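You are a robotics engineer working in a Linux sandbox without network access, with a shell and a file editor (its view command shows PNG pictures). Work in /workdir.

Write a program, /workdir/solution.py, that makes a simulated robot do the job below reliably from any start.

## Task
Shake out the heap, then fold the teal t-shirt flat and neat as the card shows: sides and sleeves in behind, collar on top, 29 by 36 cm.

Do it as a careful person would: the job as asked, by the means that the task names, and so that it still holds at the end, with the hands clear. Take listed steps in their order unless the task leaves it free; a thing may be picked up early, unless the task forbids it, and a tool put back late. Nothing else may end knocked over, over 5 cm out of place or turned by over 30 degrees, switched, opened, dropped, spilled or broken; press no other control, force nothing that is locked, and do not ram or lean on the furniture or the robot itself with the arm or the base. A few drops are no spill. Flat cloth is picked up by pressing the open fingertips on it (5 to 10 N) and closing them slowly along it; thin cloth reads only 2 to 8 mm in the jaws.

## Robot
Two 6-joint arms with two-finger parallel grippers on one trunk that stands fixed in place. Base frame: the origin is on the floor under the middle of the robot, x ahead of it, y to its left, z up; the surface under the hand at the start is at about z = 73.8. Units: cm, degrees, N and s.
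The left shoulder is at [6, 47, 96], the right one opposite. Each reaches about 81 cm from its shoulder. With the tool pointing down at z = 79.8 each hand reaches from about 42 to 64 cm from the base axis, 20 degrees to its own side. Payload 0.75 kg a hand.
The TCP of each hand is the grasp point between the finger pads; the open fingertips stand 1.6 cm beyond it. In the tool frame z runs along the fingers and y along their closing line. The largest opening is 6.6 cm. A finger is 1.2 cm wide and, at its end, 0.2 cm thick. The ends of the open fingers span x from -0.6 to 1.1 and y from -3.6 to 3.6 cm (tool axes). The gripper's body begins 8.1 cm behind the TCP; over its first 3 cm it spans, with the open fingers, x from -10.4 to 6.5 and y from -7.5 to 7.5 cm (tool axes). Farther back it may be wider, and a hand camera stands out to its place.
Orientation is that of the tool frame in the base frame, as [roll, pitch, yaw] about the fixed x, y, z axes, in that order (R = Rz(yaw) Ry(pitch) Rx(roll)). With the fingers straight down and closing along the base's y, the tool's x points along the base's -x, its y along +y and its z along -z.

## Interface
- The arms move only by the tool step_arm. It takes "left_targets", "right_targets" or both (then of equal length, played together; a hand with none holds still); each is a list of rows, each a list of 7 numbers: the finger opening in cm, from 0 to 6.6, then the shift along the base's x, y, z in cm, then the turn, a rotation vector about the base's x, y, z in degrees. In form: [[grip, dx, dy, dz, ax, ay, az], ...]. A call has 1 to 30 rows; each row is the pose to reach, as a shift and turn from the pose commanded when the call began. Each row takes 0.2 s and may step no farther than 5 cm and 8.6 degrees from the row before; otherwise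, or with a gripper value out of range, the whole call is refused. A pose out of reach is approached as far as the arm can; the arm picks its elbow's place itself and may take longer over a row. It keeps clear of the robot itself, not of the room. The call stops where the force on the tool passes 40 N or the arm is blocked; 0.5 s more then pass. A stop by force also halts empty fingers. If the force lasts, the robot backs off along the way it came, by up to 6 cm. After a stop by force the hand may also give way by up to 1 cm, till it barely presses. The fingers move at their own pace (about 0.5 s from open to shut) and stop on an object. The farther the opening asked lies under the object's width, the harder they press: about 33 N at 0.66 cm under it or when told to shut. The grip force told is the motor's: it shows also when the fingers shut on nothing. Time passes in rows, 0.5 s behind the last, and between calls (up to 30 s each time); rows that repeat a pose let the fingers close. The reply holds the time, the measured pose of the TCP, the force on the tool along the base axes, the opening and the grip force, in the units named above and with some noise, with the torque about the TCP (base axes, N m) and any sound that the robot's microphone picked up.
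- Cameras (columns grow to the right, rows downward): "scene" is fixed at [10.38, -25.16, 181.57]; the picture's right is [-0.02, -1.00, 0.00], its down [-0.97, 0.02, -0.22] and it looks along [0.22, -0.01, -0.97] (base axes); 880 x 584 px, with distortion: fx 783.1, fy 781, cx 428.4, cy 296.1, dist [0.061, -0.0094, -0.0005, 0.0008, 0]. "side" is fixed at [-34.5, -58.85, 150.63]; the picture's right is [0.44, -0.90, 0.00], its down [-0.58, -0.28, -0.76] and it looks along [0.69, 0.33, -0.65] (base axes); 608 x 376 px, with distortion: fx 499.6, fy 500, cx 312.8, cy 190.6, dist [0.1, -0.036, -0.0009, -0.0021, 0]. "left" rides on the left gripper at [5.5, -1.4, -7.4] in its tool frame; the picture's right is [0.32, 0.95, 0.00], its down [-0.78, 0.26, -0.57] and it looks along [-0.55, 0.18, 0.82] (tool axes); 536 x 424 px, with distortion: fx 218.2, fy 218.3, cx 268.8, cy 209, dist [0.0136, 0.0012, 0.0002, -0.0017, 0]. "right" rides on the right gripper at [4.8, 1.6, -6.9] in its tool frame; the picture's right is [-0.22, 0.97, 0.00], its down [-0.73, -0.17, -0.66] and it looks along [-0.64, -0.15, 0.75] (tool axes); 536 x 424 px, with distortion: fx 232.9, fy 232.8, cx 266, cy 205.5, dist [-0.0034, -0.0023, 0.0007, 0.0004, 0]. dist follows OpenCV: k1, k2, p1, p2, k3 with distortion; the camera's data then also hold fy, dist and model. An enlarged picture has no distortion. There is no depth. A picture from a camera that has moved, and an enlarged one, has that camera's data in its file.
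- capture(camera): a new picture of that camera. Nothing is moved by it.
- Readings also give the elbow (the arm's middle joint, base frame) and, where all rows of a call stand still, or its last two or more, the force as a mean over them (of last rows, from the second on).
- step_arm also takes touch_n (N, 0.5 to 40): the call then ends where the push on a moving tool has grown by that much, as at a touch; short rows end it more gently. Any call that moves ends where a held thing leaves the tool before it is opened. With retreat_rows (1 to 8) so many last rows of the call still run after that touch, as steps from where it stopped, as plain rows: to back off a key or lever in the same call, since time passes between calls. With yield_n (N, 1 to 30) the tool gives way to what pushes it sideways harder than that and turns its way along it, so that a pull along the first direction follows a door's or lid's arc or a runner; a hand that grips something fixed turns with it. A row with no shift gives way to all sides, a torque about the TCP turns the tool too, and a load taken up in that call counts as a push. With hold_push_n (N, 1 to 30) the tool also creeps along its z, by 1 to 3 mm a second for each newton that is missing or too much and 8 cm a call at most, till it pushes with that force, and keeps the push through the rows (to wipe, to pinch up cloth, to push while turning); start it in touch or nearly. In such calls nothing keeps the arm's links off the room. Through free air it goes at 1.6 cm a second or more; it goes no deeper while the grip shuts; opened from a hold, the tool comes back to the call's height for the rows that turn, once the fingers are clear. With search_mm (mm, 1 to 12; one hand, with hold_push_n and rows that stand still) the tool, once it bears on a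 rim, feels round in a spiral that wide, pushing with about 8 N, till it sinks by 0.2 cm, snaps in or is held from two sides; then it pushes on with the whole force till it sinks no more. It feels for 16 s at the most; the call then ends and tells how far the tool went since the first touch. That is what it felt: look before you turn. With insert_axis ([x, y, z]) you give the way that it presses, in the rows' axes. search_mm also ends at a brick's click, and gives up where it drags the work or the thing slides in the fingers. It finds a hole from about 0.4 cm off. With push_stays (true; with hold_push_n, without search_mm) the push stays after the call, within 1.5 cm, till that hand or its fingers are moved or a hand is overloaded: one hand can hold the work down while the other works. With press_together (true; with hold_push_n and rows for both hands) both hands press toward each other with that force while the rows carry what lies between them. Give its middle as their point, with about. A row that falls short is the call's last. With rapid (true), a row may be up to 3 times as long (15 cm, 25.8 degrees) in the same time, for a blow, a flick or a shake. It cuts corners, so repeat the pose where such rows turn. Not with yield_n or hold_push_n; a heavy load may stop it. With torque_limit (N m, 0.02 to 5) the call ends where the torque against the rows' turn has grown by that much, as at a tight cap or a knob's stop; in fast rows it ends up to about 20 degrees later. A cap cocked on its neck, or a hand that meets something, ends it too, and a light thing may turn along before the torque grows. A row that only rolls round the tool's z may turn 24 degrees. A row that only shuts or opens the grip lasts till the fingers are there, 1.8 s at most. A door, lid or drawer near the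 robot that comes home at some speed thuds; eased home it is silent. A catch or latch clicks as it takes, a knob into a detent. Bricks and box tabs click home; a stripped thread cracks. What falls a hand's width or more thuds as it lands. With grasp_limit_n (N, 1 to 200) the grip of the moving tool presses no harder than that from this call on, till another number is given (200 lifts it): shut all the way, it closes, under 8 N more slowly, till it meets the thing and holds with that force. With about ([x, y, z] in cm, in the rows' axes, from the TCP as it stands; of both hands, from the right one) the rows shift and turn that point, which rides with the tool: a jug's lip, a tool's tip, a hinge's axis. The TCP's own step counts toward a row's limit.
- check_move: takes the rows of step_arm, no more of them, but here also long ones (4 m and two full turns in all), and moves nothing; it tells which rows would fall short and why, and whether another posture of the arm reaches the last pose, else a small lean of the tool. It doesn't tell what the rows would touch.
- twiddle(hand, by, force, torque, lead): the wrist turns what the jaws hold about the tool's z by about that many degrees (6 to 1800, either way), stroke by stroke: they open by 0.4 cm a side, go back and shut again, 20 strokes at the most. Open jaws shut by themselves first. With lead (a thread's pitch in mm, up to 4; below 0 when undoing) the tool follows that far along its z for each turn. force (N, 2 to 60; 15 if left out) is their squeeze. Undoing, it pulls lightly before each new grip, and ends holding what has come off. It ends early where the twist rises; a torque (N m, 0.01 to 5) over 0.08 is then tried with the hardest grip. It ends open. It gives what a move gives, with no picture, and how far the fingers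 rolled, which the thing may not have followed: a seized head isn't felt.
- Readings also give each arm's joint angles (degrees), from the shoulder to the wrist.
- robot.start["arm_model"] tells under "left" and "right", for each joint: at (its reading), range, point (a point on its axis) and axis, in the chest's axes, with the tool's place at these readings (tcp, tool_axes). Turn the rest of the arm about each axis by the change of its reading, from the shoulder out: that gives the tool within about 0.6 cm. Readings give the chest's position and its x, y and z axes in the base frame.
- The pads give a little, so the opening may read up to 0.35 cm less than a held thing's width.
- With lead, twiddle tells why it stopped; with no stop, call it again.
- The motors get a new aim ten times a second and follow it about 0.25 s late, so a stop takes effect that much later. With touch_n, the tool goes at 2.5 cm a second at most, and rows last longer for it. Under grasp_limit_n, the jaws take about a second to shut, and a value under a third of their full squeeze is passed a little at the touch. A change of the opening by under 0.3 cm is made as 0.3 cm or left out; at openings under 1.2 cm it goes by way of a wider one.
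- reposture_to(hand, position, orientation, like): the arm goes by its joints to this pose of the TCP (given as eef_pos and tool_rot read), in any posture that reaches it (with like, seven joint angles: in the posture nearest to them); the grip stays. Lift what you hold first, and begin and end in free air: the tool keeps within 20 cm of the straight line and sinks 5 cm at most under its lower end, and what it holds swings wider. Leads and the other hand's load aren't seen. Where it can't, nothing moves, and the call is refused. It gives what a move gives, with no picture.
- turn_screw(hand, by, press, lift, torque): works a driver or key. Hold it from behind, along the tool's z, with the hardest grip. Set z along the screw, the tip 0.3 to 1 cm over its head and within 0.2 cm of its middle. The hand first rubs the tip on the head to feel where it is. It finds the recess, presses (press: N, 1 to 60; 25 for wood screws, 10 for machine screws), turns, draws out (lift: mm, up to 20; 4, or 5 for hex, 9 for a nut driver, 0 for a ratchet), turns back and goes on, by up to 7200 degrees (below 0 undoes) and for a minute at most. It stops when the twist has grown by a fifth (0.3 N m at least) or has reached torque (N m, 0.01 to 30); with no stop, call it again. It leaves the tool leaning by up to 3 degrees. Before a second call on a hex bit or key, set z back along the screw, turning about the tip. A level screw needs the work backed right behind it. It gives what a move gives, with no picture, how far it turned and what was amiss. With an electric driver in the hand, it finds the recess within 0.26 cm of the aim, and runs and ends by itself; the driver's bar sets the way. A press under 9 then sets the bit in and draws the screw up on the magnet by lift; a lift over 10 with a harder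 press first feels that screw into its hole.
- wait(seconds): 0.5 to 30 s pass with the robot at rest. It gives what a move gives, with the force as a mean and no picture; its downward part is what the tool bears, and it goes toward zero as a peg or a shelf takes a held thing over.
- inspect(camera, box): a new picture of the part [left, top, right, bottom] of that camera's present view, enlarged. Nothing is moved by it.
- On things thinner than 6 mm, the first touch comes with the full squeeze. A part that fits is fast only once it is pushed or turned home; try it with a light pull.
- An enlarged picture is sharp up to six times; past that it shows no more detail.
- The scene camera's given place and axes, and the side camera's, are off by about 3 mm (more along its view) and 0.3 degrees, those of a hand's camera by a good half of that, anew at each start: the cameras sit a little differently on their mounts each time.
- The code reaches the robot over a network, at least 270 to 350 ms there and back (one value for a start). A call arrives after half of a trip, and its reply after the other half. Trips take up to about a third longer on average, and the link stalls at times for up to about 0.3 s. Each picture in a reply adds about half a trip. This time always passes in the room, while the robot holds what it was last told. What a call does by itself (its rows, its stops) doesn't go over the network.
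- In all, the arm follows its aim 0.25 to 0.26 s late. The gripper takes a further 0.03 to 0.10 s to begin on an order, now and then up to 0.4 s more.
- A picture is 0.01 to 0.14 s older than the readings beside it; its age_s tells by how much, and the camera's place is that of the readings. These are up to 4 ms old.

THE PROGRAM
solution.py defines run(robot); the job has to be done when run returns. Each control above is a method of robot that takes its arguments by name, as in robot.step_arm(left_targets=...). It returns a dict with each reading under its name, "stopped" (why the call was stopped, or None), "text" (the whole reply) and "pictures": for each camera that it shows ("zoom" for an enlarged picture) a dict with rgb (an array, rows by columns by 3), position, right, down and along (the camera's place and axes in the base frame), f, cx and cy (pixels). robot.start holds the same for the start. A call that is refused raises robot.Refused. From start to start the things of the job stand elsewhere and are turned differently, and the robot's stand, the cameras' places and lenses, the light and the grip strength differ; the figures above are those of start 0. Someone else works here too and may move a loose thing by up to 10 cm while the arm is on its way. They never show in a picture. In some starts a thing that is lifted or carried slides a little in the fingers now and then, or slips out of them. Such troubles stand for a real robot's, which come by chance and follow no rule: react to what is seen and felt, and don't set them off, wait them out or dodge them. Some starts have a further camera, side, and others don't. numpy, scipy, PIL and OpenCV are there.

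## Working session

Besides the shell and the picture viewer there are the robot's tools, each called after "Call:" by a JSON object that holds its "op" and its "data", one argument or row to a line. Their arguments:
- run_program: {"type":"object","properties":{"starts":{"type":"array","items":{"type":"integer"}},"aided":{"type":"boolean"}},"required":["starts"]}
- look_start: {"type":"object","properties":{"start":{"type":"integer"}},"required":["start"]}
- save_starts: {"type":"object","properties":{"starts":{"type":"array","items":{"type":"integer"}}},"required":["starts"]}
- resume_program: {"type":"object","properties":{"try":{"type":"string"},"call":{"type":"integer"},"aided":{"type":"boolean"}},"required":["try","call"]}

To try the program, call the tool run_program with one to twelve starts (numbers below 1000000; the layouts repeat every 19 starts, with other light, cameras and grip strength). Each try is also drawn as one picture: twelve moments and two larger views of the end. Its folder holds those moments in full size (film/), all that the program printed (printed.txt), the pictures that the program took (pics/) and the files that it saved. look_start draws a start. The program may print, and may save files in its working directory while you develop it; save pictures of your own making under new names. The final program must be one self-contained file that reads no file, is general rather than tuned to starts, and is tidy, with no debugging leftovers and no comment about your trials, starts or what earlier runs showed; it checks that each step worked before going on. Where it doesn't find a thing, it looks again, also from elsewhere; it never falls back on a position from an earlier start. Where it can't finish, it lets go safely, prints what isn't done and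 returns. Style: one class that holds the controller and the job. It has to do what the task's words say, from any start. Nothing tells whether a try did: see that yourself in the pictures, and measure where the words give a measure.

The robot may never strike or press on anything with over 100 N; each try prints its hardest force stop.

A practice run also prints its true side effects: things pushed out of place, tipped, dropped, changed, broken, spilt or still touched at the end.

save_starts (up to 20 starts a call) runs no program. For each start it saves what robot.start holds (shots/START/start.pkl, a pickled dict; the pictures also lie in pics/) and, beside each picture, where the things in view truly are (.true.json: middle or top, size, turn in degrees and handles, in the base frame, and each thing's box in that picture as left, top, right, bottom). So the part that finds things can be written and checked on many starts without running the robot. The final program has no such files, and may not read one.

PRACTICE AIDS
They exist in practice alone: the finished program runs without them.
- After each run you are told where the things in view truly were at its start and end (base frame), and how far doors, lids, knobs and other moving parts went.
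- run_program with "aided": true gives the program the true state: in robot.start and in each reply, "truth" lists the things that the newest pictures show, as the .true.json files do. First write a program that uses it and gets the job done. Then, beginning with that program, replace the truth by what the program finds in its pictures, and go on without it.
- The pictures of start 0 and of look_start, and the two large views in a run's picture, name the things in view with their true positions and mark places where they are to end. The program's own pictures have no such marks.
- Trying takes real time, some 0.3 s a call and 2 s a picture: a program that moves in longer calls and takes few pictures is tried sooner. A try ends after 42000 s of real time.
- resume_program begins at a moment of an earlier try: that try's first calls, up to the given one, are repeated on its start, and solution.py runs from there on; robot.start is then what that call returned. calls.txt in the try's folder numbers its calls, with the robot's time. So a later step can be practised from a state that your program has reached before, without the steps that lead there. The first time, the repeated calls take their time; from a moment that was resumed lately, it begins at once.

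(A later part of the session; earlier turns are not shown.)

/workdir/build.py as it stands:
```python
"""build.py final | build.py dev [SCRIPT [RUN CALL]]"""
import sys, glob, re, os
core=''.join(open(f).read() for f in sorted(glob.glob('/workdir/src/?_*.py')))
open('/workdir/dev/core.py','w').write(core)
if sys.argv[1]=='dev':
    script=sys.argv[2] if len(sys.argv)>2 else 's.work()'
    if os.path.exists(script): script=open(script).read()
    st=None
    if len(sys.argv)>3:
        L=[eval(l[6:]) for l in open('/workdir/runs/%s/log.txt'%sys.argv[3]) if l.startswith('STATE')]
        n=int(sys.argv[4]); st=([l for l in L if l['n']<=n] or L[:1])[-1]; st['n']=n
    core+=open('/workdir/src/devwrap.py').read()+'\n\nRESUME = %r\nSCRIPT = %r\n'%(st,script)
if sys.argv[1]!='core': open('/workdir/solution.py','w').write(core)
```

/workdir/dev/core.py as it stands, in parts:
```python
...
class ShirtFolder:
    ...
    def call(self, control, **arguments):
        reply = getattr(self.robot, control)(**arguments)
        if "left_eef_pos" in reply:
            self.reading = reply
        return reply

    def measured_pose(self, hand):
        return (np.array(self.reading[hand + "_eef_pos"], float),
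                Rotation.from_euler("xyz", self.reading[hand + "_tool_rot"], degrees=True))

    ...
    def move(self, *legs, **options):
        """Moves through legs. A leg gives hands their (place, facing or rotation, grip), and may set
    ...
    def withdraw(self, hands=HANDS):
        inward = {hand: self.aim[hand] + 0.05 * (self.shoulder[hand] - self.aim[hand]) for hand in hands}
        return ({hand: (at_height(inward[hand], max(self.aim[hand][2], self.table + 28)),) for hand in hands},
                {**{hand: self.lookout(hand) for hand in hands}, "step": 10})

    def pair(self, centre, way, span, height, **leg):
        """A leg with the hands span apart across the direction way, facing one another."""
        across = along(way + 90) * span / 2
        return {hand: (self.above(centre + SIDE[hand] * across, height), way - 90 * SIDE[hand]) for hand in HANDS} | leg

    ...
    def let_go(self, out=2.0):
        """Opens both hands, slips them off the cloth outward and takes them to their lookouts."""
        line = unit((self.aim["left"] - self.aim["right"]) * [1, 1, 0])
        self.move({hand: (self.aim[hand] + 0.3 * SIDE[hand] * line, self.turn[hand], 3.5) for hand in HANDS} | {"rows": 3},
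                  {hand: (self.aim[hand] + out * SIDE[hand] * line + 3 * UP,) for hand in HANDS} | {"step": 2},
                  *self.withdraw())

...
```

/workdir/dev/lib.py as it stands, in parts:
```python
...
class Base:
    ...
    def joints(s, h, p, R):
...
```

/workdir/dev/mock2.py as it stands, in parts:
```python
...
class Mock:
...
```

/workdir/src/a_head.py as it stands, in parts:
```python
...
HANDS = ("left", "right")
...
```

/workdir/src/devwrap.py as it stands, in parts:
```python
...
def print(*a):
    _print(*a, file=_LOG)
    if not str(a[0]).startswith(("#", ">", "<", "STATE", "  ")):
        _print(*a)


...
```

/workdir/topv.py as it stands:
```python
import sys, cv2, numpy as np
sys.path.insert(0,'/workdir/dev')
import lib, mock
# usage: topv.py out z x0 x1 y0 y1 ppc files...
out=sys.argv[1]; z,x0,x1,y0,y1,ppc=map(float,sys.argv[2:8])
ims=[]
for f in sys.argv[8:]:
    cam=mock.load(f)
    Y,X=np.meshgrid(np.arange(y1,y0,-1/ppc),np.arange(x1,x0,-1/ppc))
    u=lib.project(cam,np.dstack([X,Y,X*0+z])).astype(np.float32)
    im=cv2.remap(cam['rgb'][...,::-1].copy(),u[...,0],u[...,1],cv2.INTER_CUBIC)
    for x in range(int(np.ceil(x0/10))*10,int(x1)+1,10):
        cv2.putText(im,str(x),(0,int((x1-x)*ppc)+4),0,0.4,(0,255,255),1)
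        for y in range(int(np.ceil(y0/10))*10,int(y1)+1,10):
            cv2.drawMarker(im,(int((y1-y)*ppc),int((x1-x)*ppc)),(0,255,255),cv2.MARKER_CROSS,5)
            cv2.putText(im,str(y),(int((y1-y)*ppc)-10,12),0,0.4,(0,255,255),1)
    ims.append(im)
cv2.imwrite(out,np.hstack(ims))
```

View /workdir/runs/023_start3/film.png

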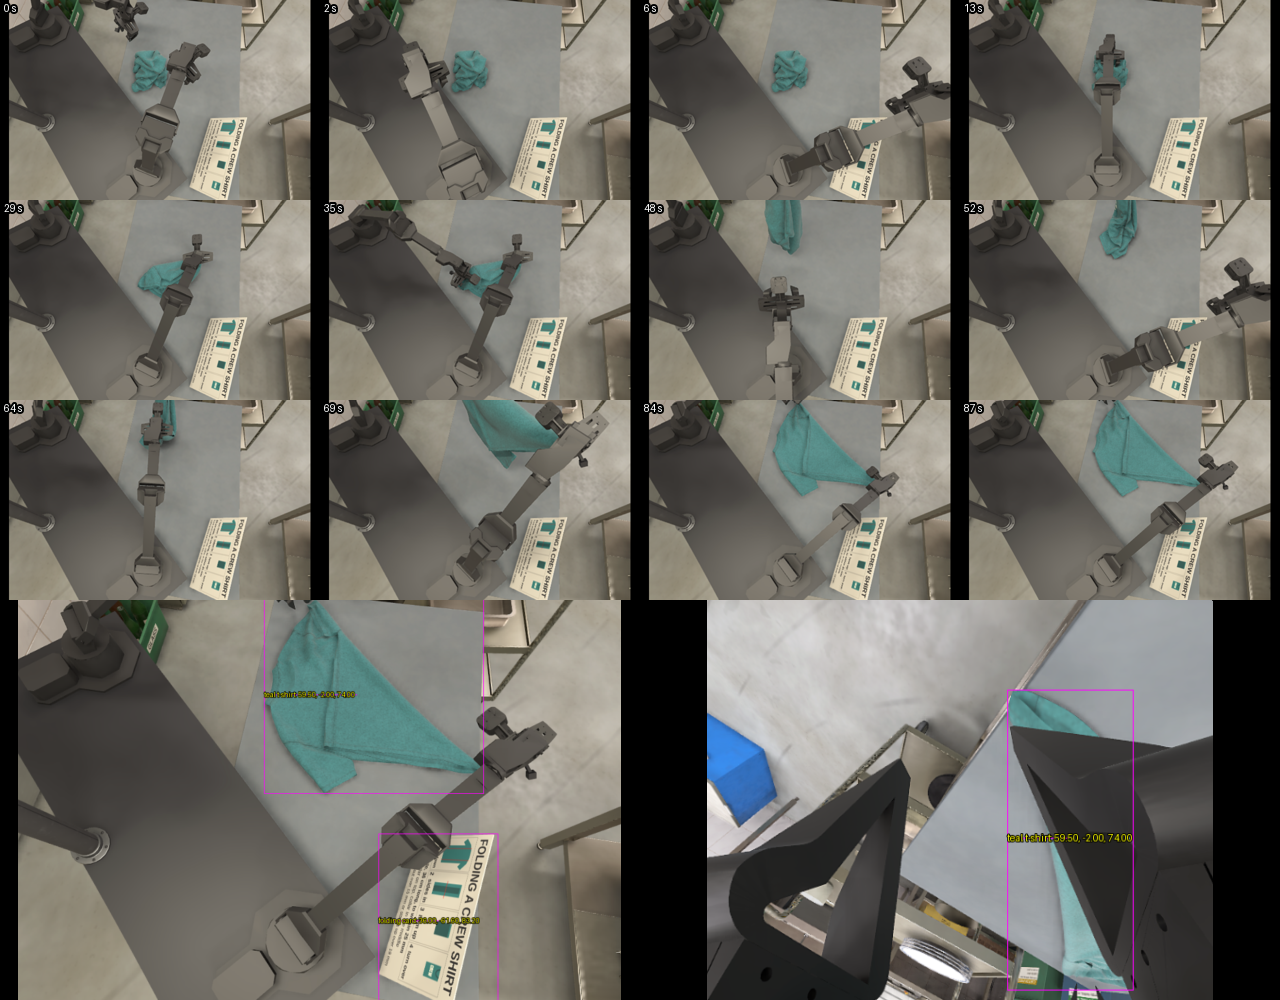

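View /workdir/view/a.png

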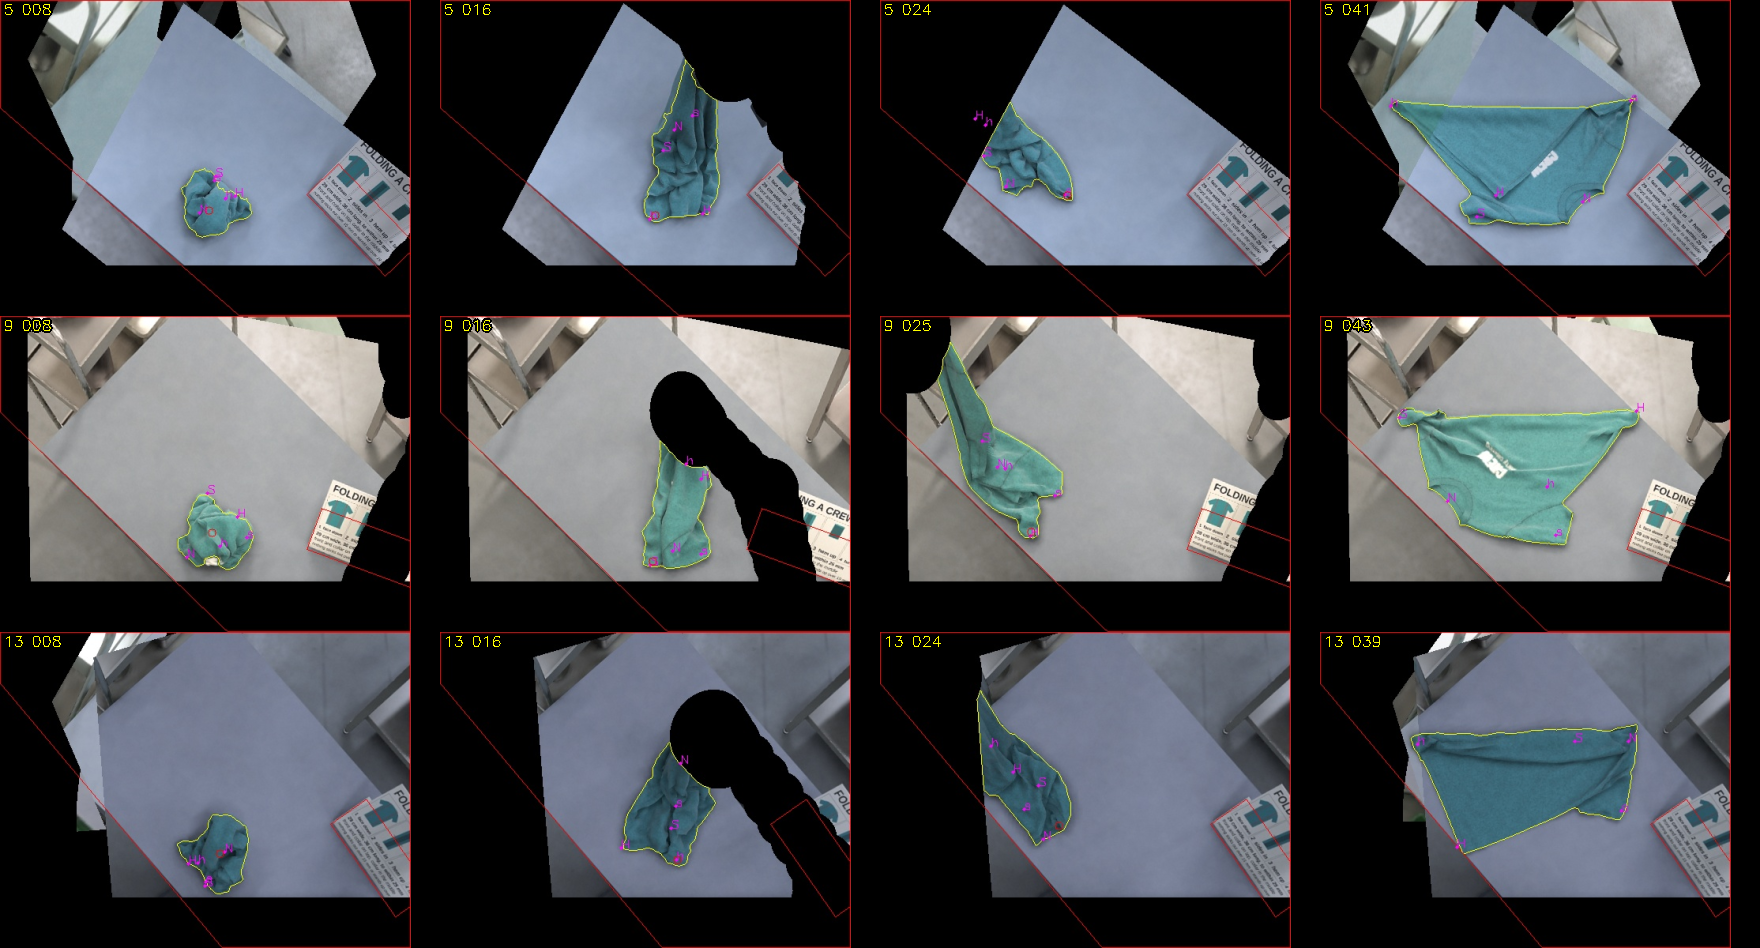

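```bash
cd /workdir && tail -n 2 runs/023_start3/calls.txt | cut -c1-1500; ls runs/023_start3/film; for i in 1 35 5 9 13; do grep -A2 "> lay_away" runs/023_start$i/log.txt | cut -c1-190; done; grep -h -A1 -E "^#.*w0\.[1-9]" runs/023_start*/log.txt | grep -o -E "w0\.[0-9]+ g[0-9]+" | sort | uniq -c | awk '{printf "%s %s x%s; ", $2,$3,$1}'
```

```text
40 84.1 s step_arm
41 87.2 s step_arm
00_0s.png
01_2s.png
02_6s.png
03_13s.png
04_29s.png
05_35s.png
06_48s.png
07_52s.png
08_64s.png
09_69s.png
10_84s.png
11_87s.png
> lay_away [74.0, 0.0] 0.0 74 48 67.27
#34 step_arm 89/1267 t=77.0 | l [73.8 33.0 76.7] e[-0.2 -0.6 -0.0] F[2.9 -0.3 5.7] w0.21 g24 | r [73.9 -33.1 76.6] e[-0.1 0.5 -0.1] F[0.8 0.1 1.7] w0.45 g24
#35 step_arm 38/1306 t=79.8 | l [69.0 34.8 79.7] e[21.0 -9.2 -38.6] F[2.5 -0.3 -1.0] w4.30 g0 | r [71.8 -34.7 93.0] e[23.8 17.3 -25.3] F[0.1 -0.9 0.7] w4.24 g0 !! stopped in row 9 (left hand
> lay_away [74.0, -5.0] 2.0 74.5 48 67.73
#37 step_arm 81/1338 t=84.8 | l [72.9 28.5 75.4] e[0.1 -0.3 -0.2] F[2.8 -1.3 9.1] w0.17 g33 | r [75.2 -38.5 74.8] e[0.0 0.3 -0.7] F[-3.7 -0.5 8.0] w0.20 g33
#38 step_arm 30/1368 t=87.6 | l [67.0 30.6 75.5] e[19.0 -13.4 -41.7] F[35.3 -9.4 3.3] w4.32 g1 | r [70.5 -39.9 76.1] e[22.5 12.1 -41.0] F[-0.6 -0.3 -1.8] w4.28 g0 !! stopped in row 9 (left h
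> lay_away [74.0, -2.0] 0.0 84.5 48 76.82
#37 step_arm 78/1319 t=87.3 | l [73.5 36.3 76.1] e[-0.5 -0.1 -0.5] F[-5.4 0.8 3.1] w0.25 g21 | r [73.5 -40.0 76.1] e[-0.5 0.4 -0.4] F[-5.9 -1.1 2.1] w0.36 g21
#38 step_arm 32/1351 t=90.6 | l [48.6 43.9 117.1] e[0.6 -0.1 -1.0] F[-0.2 0.5 -1.0] w6.59 g0 | r [49.3 -51.6 117.4] e[1.3 0.4 -0.8] F[0.7 -0.1 -0.6] w6.59 g0
> lay_away [74.0, -2.0] 0.0 81.5 48 74.09
#39 step_arm 66/1402 t=86.9 | l [73.3 34.6 75.2] e[-0.7 -0.5 -0.7] F[-3.8 1.3 1.7] w0.25 g33 | r [73.5 -38.9 75.5] e[-0.5 0.1 -0.4] F[-1.6 0.7 3.8] w0.62 g5
#40 step_arm 29/1431 t=90.4 | l [48.3 43.6 116.5] e[0.3 -0.4 -1.1] F[0.0 -0.2 -1.8] w6.58 g0 | r [48.4 -52.0 116.0] e[0.4 0.0 -1.5] F[0.7 -0.6 -0.8] w6.60 g0
> lay_away [73.0, -6.0] 2.0 72.5 48 65.91
#35 step_arm 90/1259 t=79.1 | l [71.4 26.6 76.3] e[-0.4 -0.3 0.2] F[-5.9 1.9 4.7] w0.28 g33 | r [74.2 -39.0 75.3] e[0.0 -0.0 -0.8] F[2.9 -0.1 3.1] w0.25 g33
#36 step_arm 43/1302 t=82.8 | l [48.2 43.8 117.4] e[0.2 -0.2 -0.3] F[-1.7 -0.4 -2.1] w6.55 g0 | r [48.8 -52.4 116.4] e[0.8 -0.4 -1.3] F[0.8 -0.3 -1.1] w6.61 g0
w0.00 g16 x1; w0.00 g24 x1; w0.17 g33 x1; w0.20 g32 x2; w0.20 g33 x17; w0.20 g34 x2; w0.21 g24 x1; w0.23 g24 x4; w0.23 g33 x1; w0.23 g34 x1; w0.24 g24 x2; w0.25 g21 x1; w0.25 g32 x1; w0.25 g33 x19; w0.25 g34 x2; w0.26 g24 x1; w0.27 g32 x1; w0.27 g33 x18; w0.27 g34 x2; w0.28 g33 x2; w0.30 g33 x5; w0.31 g33 x7; w0.34 g33 x4; w0.36 g21 x10; w0.38 g2 x2; w0.38 g3 x1; w0.38 g32 x1; w0.38 g33 x5; w0.39 g21 x1; w0.40 g2 x1; w0.40 g22 x2; w0.40 g3 x3; w0.40 g33 x1; w0.40 g34 x1; w0.41 g3 x1; w0.42 g3 x5; w0.42 g4 x3; w0.43 g4 x3; w0.44 g3 x1; w0.45 g24 x1; w0.45 g3 x2; w0.45 g4 x1; w0.48 g23 x1; w0.48 g4 x2; w0.49 g24 x4; w0.50 g5 x2; w0.50 g6 x1; w0.51 g24 x2; w0.51 g6 x2; w0.53 g0 x1; w0.53 g4 x1; w0.53 g5 x3; w0.53 g6 x2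; w0.54 g6 x1; w0.54 g7 x1; w0.57 g3 x1; w0.60 g4 x1; w0.60 g5 x1; w0.61 g4 x1; w0.62 g4 x5; w0.62 g5 x1; w0.63 g3 x3; w0.63 g4 x1; w0.63 g9 x1; w0.64 g4 x1; w0.65 g4 x2; w0.68 g10 x3; w0.68 g11 x1; w0.68 g6 x7; w0.68 g7 x2; w0.70 g10 x1; w0.70 g11 x1; w0.70 g3 x1; w0.70 g6 x1; w0.70 g7 x1; w0.74 g4 x1; w0.74 g6 x1; w0.78 g16 x1; w0.78 g9 x1; w0.80 g17 x2; w0.80 g7 x1; w0.85 g19 x1; 
```

```bash
cd /workdir && cat > /tmp/t.py <<'E'
import sys,glob; sys.path.insert(0,'/workdir/dev')
from core import *
import mock2
m=mock2.Mock('3'); s=ShirtFolder(m)
s.move(*s.withdraw())
s.move(s.pair(np.array([50.,-5]),0,80,50),s.pair(np.array([68.,-5]),0,86,9),s.pair(np.array([74.,-5]),0,78.6,2.4))
pl=s.play
def play(rows,o):
    for r in rows: print(r['left'][0].round(1), m.b.joints('left',*r['left'][:2]).round(), r['right'][0].round(1), m.b.joints('right',*r['right'][:2]).round())
    pl(rows,o)
s.play=play
s.let_go()
print(m.st['arm_model']['left'])
E
python3 /tmp/t.py
cat > /tmp/s1.py <<'E'
h="right"
def sq(g,n=2,dz=0,**k):
    s.call("step_arm",right_targets=[[g,0,0,dz,0,0,0]]*n,**k); print("try",g,n,dz,k,s.reading["right_gripper_width"],s.reading["right_grip_force"],s.reading["clock"])
sq(0); sq(0,grasp_limit_n=30); sq(0,dz=0.3,grasp_limit_n=20); sq(0,grasp_limit_n=200); sq(0.05); sq(0)
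E
python3 build.py dev /tmp/s1.py 023_start3 11
```

```text
[74.  34.4 76.2] [-10.  67.  41.  -0.  40.  80.] [ 74.  -44.4  76.2] [  2.  68.  38.   0.  48. -88.]
[74.  34.5 76.2] [-10.  67.  41.  -0.  40.  80.] [ 74.  -44.5  76.2] [  2.  68.  38.   0.  48. -88.]
[74.  34.6 76.2] [-10.  67.  41.  -0.  40.  80.] [ 74.  -44.6  76.2] [  2.  68.  38.   0.  48. -88.]
[74.  35.4 77.7] [-10.  66.  39.  -0.  44.  80.] [ 74.  -45.4  77.7] [  1.  66.  38.   0.  49. -89.]
[74.  36.3 79.2] [-9. 65. 39.  0. 47. 81.] [ 74.  -46.3  79.2] [  1.  64.  38.   0.  50. -89.]
[72.9 35.8 86.7] [-9. 58. 38.  0. 57. 80.] [ 72.9 -45.7  86.7] [  1.  56.  40.   0.  58. -89.]
[71.7 35.4 94.3] [-10.  50.  39.  -0.  61.  80.] [ 71.7 -45.1  94.3] [  2.  50.  38.   0.  65. -88.]
[ 70.6  34.9 101.8] [-11.  43.  38.   0.  65.  79.] [ 70.6 -44.4 101.8] [  2.  43.  38.  -0.  69. -88.]
[ 63.1  38.  107.1] [-6. 29. 49. -8. 77. 80.] [ 63.1 -47.  107.1] [ -3.  31.  47.   9.  81. -88.]
[ 55.5  41.  112.5] [ -1.  21.  51. -16.  93.  79.] [ 55.5 -49.5 112.5] [ -9.  24.  47.  16.  99. -88.]
[ 48.   44.  117.8] [  6.  16.  48. -24. 113.  76.] [ 48.  -52.  117.8] [-17.  21.  41.  25. 119. -85.]
{'at': [54.0, 26.03, 0.0, 68.09, 0.16, 86.96, 53.69], 'range': [[-175.0, 175.0], [-104.0, 70.0], [0.0, 0.0], [2.0, 178.0], [-175.0, 175.0], [-105.0, 126.0], [-175.0, 175.0]], 'point': [[6.0, 47.0, -4.8], [6.0, 47.0, 0.0], [6.0, 47.0, 0.0], [16.88, 32.02, 24.34], [28.61, 15.88, 22.91], [34.47, 7.81, 22.19], [34.33, 7.96, 11.72]], 'axis': [[0.0, 0.0, -1.0], [0.809, 0.5878, 0.0], [0.0, 0.0, 0.0], [0.809, 0.5878, 0.0], [-0.5863, 0.8069, 0.0718], [0.8089, 0.588, -0.0029], [0.0134, -0.0136, 0.9998]], 'slides': [False, False, False, False, False, False, False], 'tcp': [34.21, 8.08, 2.22], 'tool_axes': [[-0.9999, 0.0043, 0.0127], [0.0045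, 0.9999, 0.0135], [-0.0126, 0.0136, -0.9998]]}
```

Call:
{"op": "resume_program", "data": {
  "try": "023_start3",
  "call": 11,
  "aided": true
}}

```text
start 3: the program ran to its end; ended at 25 s after 6 calls; force stops 0; side effects: crew shirt is still touched; picture: runs/024_start3/film.png
truly, at the start (base frame, cm): teal t-shirt middle [38.3, -3.2, 77.8], its own corners (two of the hem, then the upper outer ends) [[31.3, 3.0, 73.8], [40.4, -2.7, 73.5], [23.7, -6.1, 74.5], [37.9, 5.9, 73.5]], the middle of its top edge [43.6, -13.3, 73.8], 12% lying open; folding card middle [36.0, -61.6, 83.2], turned -149.0 degrees
truly, at the end (base frame, cm): teal t-shirt middle [38.3, -3.4, 76.6], its own corners (two of the hem, then the upper outer ends) [[31.1, 3.0, 73.7], [40.4, -2.8, 73.5], [23.6, -6.7, 74.5], [37.9, 6.0, 73.5]], the middle of its top edge [43.7, -13.6, 73.8], 12% lying open
try 0 2 0 {} 0.53 6.1 18.0
try 0 2 0 {'grasp_limit_n': 30} 0.53 5.4 19.2
try 0 2 0.3 {'grasp_limit_n': 20} 0.42 20.7 20.9
try 0 2 0 {'grasp_limit_n': 200} 0.38 33.7 22.2
try 0.05 2 0 {} 0.38 32.4 23.4
try 0 2 0 {} 0.38 33.3 24.7
```

```bash
cd /workdir && cat > /tmp/s1.py <<'E'
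h="right"
def sq(g,n=2,dz=0,**k):
    s.call("step_arm",right_targets=[[g,0,0,dz,0,0,0]]*n,**k); print("try",g,n,dz,k,s.reading["right_gripper_width"],s.reading["right_grip_force"],s.reading["clock"])
sq(0,dz=0.3,grasp_limit_n=200); sq(0,dz=-0.3,grasp_limit_n=100); sq(0,dz=0.3,grasp_limit_n=30); sq(0,grasp_limit_n=12); sq(0,dz=3,grasp_limit_n=200); sq(0)
E
python3 build.py dev /tmp/s1.py 023_start3 11
```

```text
(no output)
```

Call:
{"op": "resume_program", "data": {
  "try": "023_start3",
  "call": 11
}}

```text
start 3: the program ran to its end; ended at 25 s after 6 calls; force stops 0; side effects: crew shirt is still touched; picture: runs/025_start3/film.png
truly, at the start (base frame, cm): teal t-shirt middle [38.3, -3.2, 77.8], its own corners (two of the hem, then the upper outer ends) [[31.3, 3.0, 73.8], [40.4, -2.7, 73.5], [23.7, -6.1, 74.5], [37.9, 5.9, 73.5]], the middle of its top edge [43.6, -13.3, 73.8], 12% lying open; folding card middle [36.0, -61.6, 83.2], turned -149.0 degrees
truly, at the end (base frame, cm): teal t-shirt middle [38.2, -3.6, 76.9], its own corners (two of the hem, then the upper outer ends) [[31.1, 3.0, 73.6], [40.3, -3.0, 73.6], [23.5, -6.8, 74.6], [37.9, 6.0, 73.5]], the middle of its top edge [43.6, -13.8, 73.8], 12% lying open
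try 0 2 0.3 {'grasp_limit_n': 200} 0.53 6.1 18.0
try 0 2 -0.3 {'grasp_limit_n': 100} 0.53 5.8 19.2
try 0 2 0.3 {'grasp_limit_n': 30} 0.53 5.8 20.4
try 0 2 0 {'grasp_limit_n': 12} 0.46 13.9 22.1
try 0 2 3 {'grasp_limit_n': 200} 0.38 32.8 23.4
try 0 2 0 {} 0.38 32.8 24.7
```

```bash
cd /workdir && cat > /tmp/s1.py <<'E'
s.move(*s.withdraw())
for x in (74,68,60):
  c=np.array([x,-5.])
  for step,rise in ((2,8),(4,12),(8,24)):
    s.move(s.pair(c,0,68,20),s.pair(c,0,68,9,step=4))
    t=s.reading["clock"]
    s.move(s.pair(c,0,68,9+rise,step=step))
    print("x",x,"step",step,"dt %.1f"%(s.reading["clock"]-t),[np.round(s.measured_pose(h)[0]-s.aim[h],1).tolist() for h in HANDS],s.reading["left_joint angles"])
    s.move(s.pair(c,0,68,9+rise))
    print("   later",[np.round(s.measured_pose(h)[0]-s.aim[h],1).tolist() for h in HANDS])
E
python3 build.py dev /tmp/s1.py
```

```text
(no output)
```

Call:
{"op": "run_program", "data": {
  "starts": [35],
  "aided": true
}}

```text
start 35: the program ran to its end; ended at 16 s after 9 calls; force stops 0; side effects: none; picture: runs/026_start35/film.png
truly, at the start (base frame, cm): teal t-shirt middle [38.8, -6.5, 77.5], its own corners (two of the hem, then the upper outer ends) [[31.6, -0.4, 73.5], [40.9, -5.9, 73.3], [24.2, -9.6, 74.3], [38.2, 2.6, 73.2]], the middle of its top edge [44.3, -16.5, 73.6], 12% lying open; folding card middle [43.4, -54.9, 82.9], turned -156.0 degrees
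truly, at the end (base frame, cm): teal t-shirt middle [38.8, -6.5, 77.5], its own corners (two of the hem, then the upper outer ends) [[31.6, -0.4, 73.5], [40.9, -5.9, 73.3], [24.2, -9.6, 74.3], [38.2, 2.6, 73.2]], the middle of its top edge [44.3, -16.5, 73.6], 12% lying open; folding card middle [43.4, -54.9, 82.9], turned -156.0 degrees; long wash arm middle [75.4, 15.9, 43.5], turned -45.0 degrees; wash arm board middle [74.6, 15.0, 41.7], turned -135.0 degrees
x 74 step 2 dt 1.7 [[-0.5, 0.1, -2.7], [-0.3, 0.1, -2.2]] [14.5, 58.7, 0.0, 34.7, 1.4, 52.6, -76.4]
x 74 step 4 dt 1.6 [[-0.1, 0.1, -2.6], [-0.3, 0.1, -3.0]] [14.5, 55.4, 0.0, 34.6, 1.2, 52.7, -76.4]
EXC Setback('stopped in row 3 (left hand): the arm was blocked; the commanded pose is now the measured one') ['move', 'play']
```

```bash
cd /workdir && grep -E "later|#9" runs/026_start35/log.txt | cut -c1-200; cat > /tmp/s1.py <<'E'
s.move(*s.withdraw())
for x in (74,68,60):
  c=np.array([x,-5.])
  for step,rise in ((2,24),(3,24),(4,24),(6,24),(8,24)):
    s.move(s.pair(c,0,68,20),s.pair(c,0,68,12,step=4))
    t=s.reading["clock"]
    try: s.move(s.pair(c,0,68,12+rise,step=step))
    except Setback as e: print(e)
    a=[np.round(s.measured_pose(h)[0]-s.aim[h],1)[2] for h in HANDS]; t=s.reading["clock"]-t
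    s.move({h:(s.aim[h],s.turn[h]) for h in HANDS})
    print("x",x,"step",step,"dt %.1f"%t,*a,"later",*[np.round(s.measured_pose(h)[0]-s.aim[h],1)[2] for h in HANDS])
E
python3 build.py dev /tmp/s1.py
```

```text
   later [[-0.5, 0.1, -2.5], [-0.3, 0.1, -2.2]]
   later [[-0.1, 0.1, -2.6], [-0.4, 0.1, -3.0]]
#9 step_arm 1/11 t=15.4 | l [72.5 29.4 81.7] e[-1.5 0.4 -25.1] F[1.5 0.2 -1.9] w6.60 g0 | r [72.9 -39.0 83.9] e[-1.1 -0.0 -22.9] F[-1.9 0.1 -0.1] w6.60 g0 !! stopped in row 3 (left hand): the arm was 
```

Call:
{"op": "run_program", "data": {
  "starts": [35],
  "aided": true
}}

```text
start 35: the program ran to its end; ended at 79 s after 46 calls; force stops 0; side effects: none; picture: runs/027_start35/film.png
truly, at the start (base frame, cm): teal t-shirt middle [38.8, -6.5, 77.5], its own corners (two of the hem, then the upper outer ends) [[31.6, -0.4, 73.5], [40.9, -5.9, 73.3], [24.2, -9.6, 74.3], [38.2, 2.6, 73.2]], the middle of its top edge [44.3, -16.5, 73.6], 12% lying open; folding card middle [43.4, -54.9, 82.9], turned -156.0 degrees
truly, at the end (base frame, cm): teal t-shirt middle [38.8, -6.5, 77.5], its own corners (two of the hem, then the upper outer ends) [[31.6, -0.4, 73.5], [40.9, -5.9, 73.3], [24.2, -9.6, 74.3], [38.2, 2.6, 73.2]], the middle of its top edge [44.3, -16.5, 73.6], 12% lying open; folding card middle [43.4, -54.9, 82.9], turned -156.0 degrees
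x 74 step 2 dt 3.4 -2.2 -2.2 later -2.2 -2.2
x 74 step 3 dt 2.6 -2.9 -2.8 later -2.7 -2.8
x 74 step 4 dt 2.2 -2.6 -2.2 later -2.3 -2.2
x 74 step 6 dt 1.7 -2.2 -2.5 later -2.2 -2.4
stopped in row 3 (left hand): the arm was blocked; the commanded pose is now the measured one
x 74 step 8 dt 1.6 0.0 0.0 later 0.1 0.0
x 68 step 2 dt 3.3 0.4 -0.9 later 0.4 -0.9
x 68 step 3 dt 2.5 -0.2 -0.8 later -0.2 -0.7
x 68 step 4 dt 2.1 -0.7 -1.1 later -0.5 -1.0
x 68 step 6 dt 1.7 -0.3 -1.2 later 0.2 -1.1
stopped in row 3 (left hand): the arm was blocked; the commanded pose is now the measured one
x 68 step 8 dt 1.6 0.0 0.0 later 1.0 -0.2
x 60 step 2 dt 3.2 0.6 -1.5 later 0.7 -1.5
x 60 step 3 dt 2.6 0.7 -1.4 later 0.7 -1.4
x 60 step 4 dt 2.3 0.8 -1.7 later 0.8 -1.4
x 60 step 6 dt 1.6 1.5 -1.7 later 2.1 -1.6
x 60 step 8 dt 1.5 2.0 -1.6 later 2.2 -1.5
```

```bash
cd /workdir && ls runs/01[4-5]_start0/dbg* runs/020_start0/dbg*; python3 - <<'E'
import cv2,glob,numpy as np
fs=sorted(glob.glob('/workdir/runs/015_start0/dbg*'))[:2]+sorted(glob.glob('/workdir/runs/020_start0/dbg*'))
cv2.imwrite('/workdir/view/a.png',np.hstack([cv2.resize(cv2.imread(f)[110:460,140:510],None,fx=1.5,fy=1.5,interpolation=cv2.INTER_CUBIC) for f in fs]))
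E
```

```text
ls: cannot access 'runs/01[4-5]_start0/dbg*': No such file or directory
ls: cannot access 'runs/020_start0/dbg*': No such file or directory
Traceback (most recent call last):
  File "<stdin>", line 3, in <module>
ValueError: need at least one array to concatenate
```

View /workdir/view/a.png

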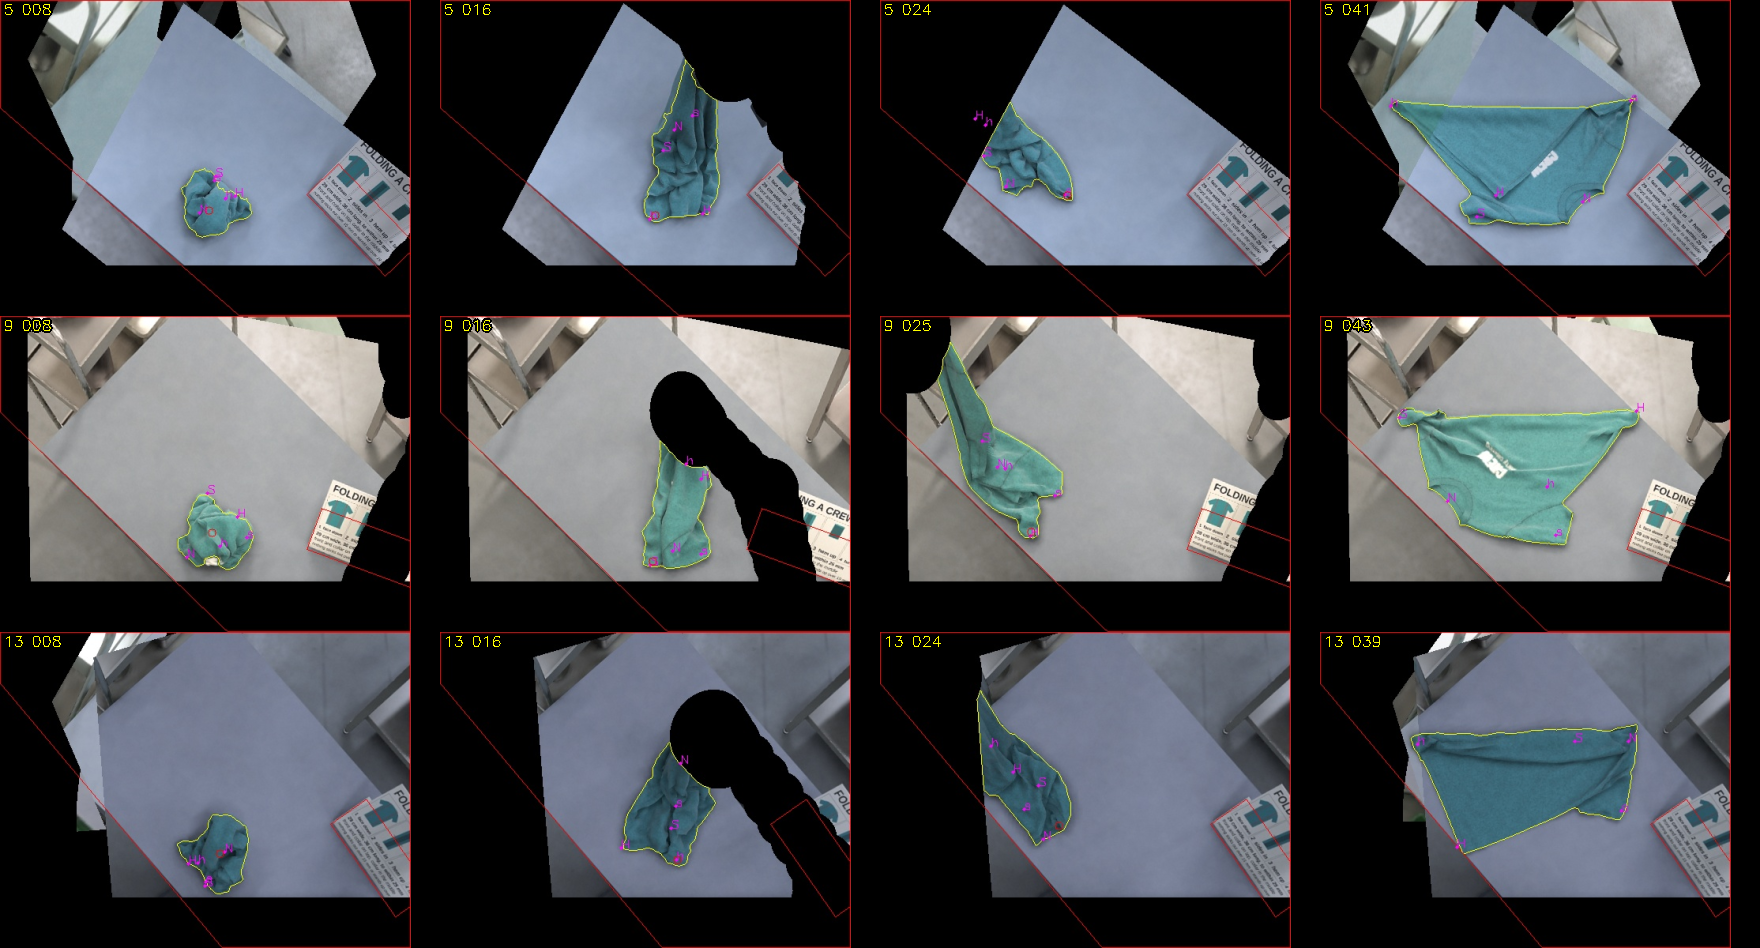

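```bash
cd /workdir && for d in runs/014* runs/015* runs/020* runs/022_start4 runs/023_start5; do echo $d: $(ls $d); done; ls -t view | head -20; du -sh runs; df -h . | tail -1
```

```text
runs/014_start0: calls.txt film film.png pics printed.txt solution.py
runs/015_start0: calls.txt film film.png pics printed.txt solution.py
runs/020_start0: calls.txt film film.png pics printed.txt solution.py
runs/022_start4: calls.txt cap_002_scene.pkl cap_003_left.pkl cap_005_scene.pkl cap_006_left.pkl cap_007_right.pkl dbg_007.jpg film film.png pics printed.txt solution.py
runs/023_start5: calls.txt cap_002_scene.pkl cap_003_left.pkl cap_005_scene.pkl cap_006_scene.pkl cap_007_left.pkl cap_008_right.pkl cap_014_left.pkl cap_016_scene.pkl cap_022_right.pkl cap_024_scene.pkl cap_039_scene.pkl cap_040_left.pkl cap_041_right.pkl dbg_008.jpg dbg_016.jpg dbg_024.jpg dbg_041.jpg film film.png log.txt pics printed.txt solution.py
a.png
b.png
m.png
card.png
378M	runs
/dev/vda        252G  2.0G   80G   3% /
```

```bash
cd /workdir && ls runs/015_start0/pics/*scene.png runs/020_start0/pics/*scene.png; python3 topv.py view/a.png 74.4 15 95 -48 35 7 $(ls runs/015_start0/pics/*scene.png | grep -v /000 | head -2) $(ls runs/020_start0/pics/*scene.png | tail -1)
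```

```text
runs/015_start0/pics/056_scene.png
runs/015_start0/pics/069_scene.png
runs/015_start0/pics/075_scene.png
runs/015_start0/pics/078_scene.png
runs/015_start0/pics/084_scene.png
runs/020_start0/pics/090_scene.png
```

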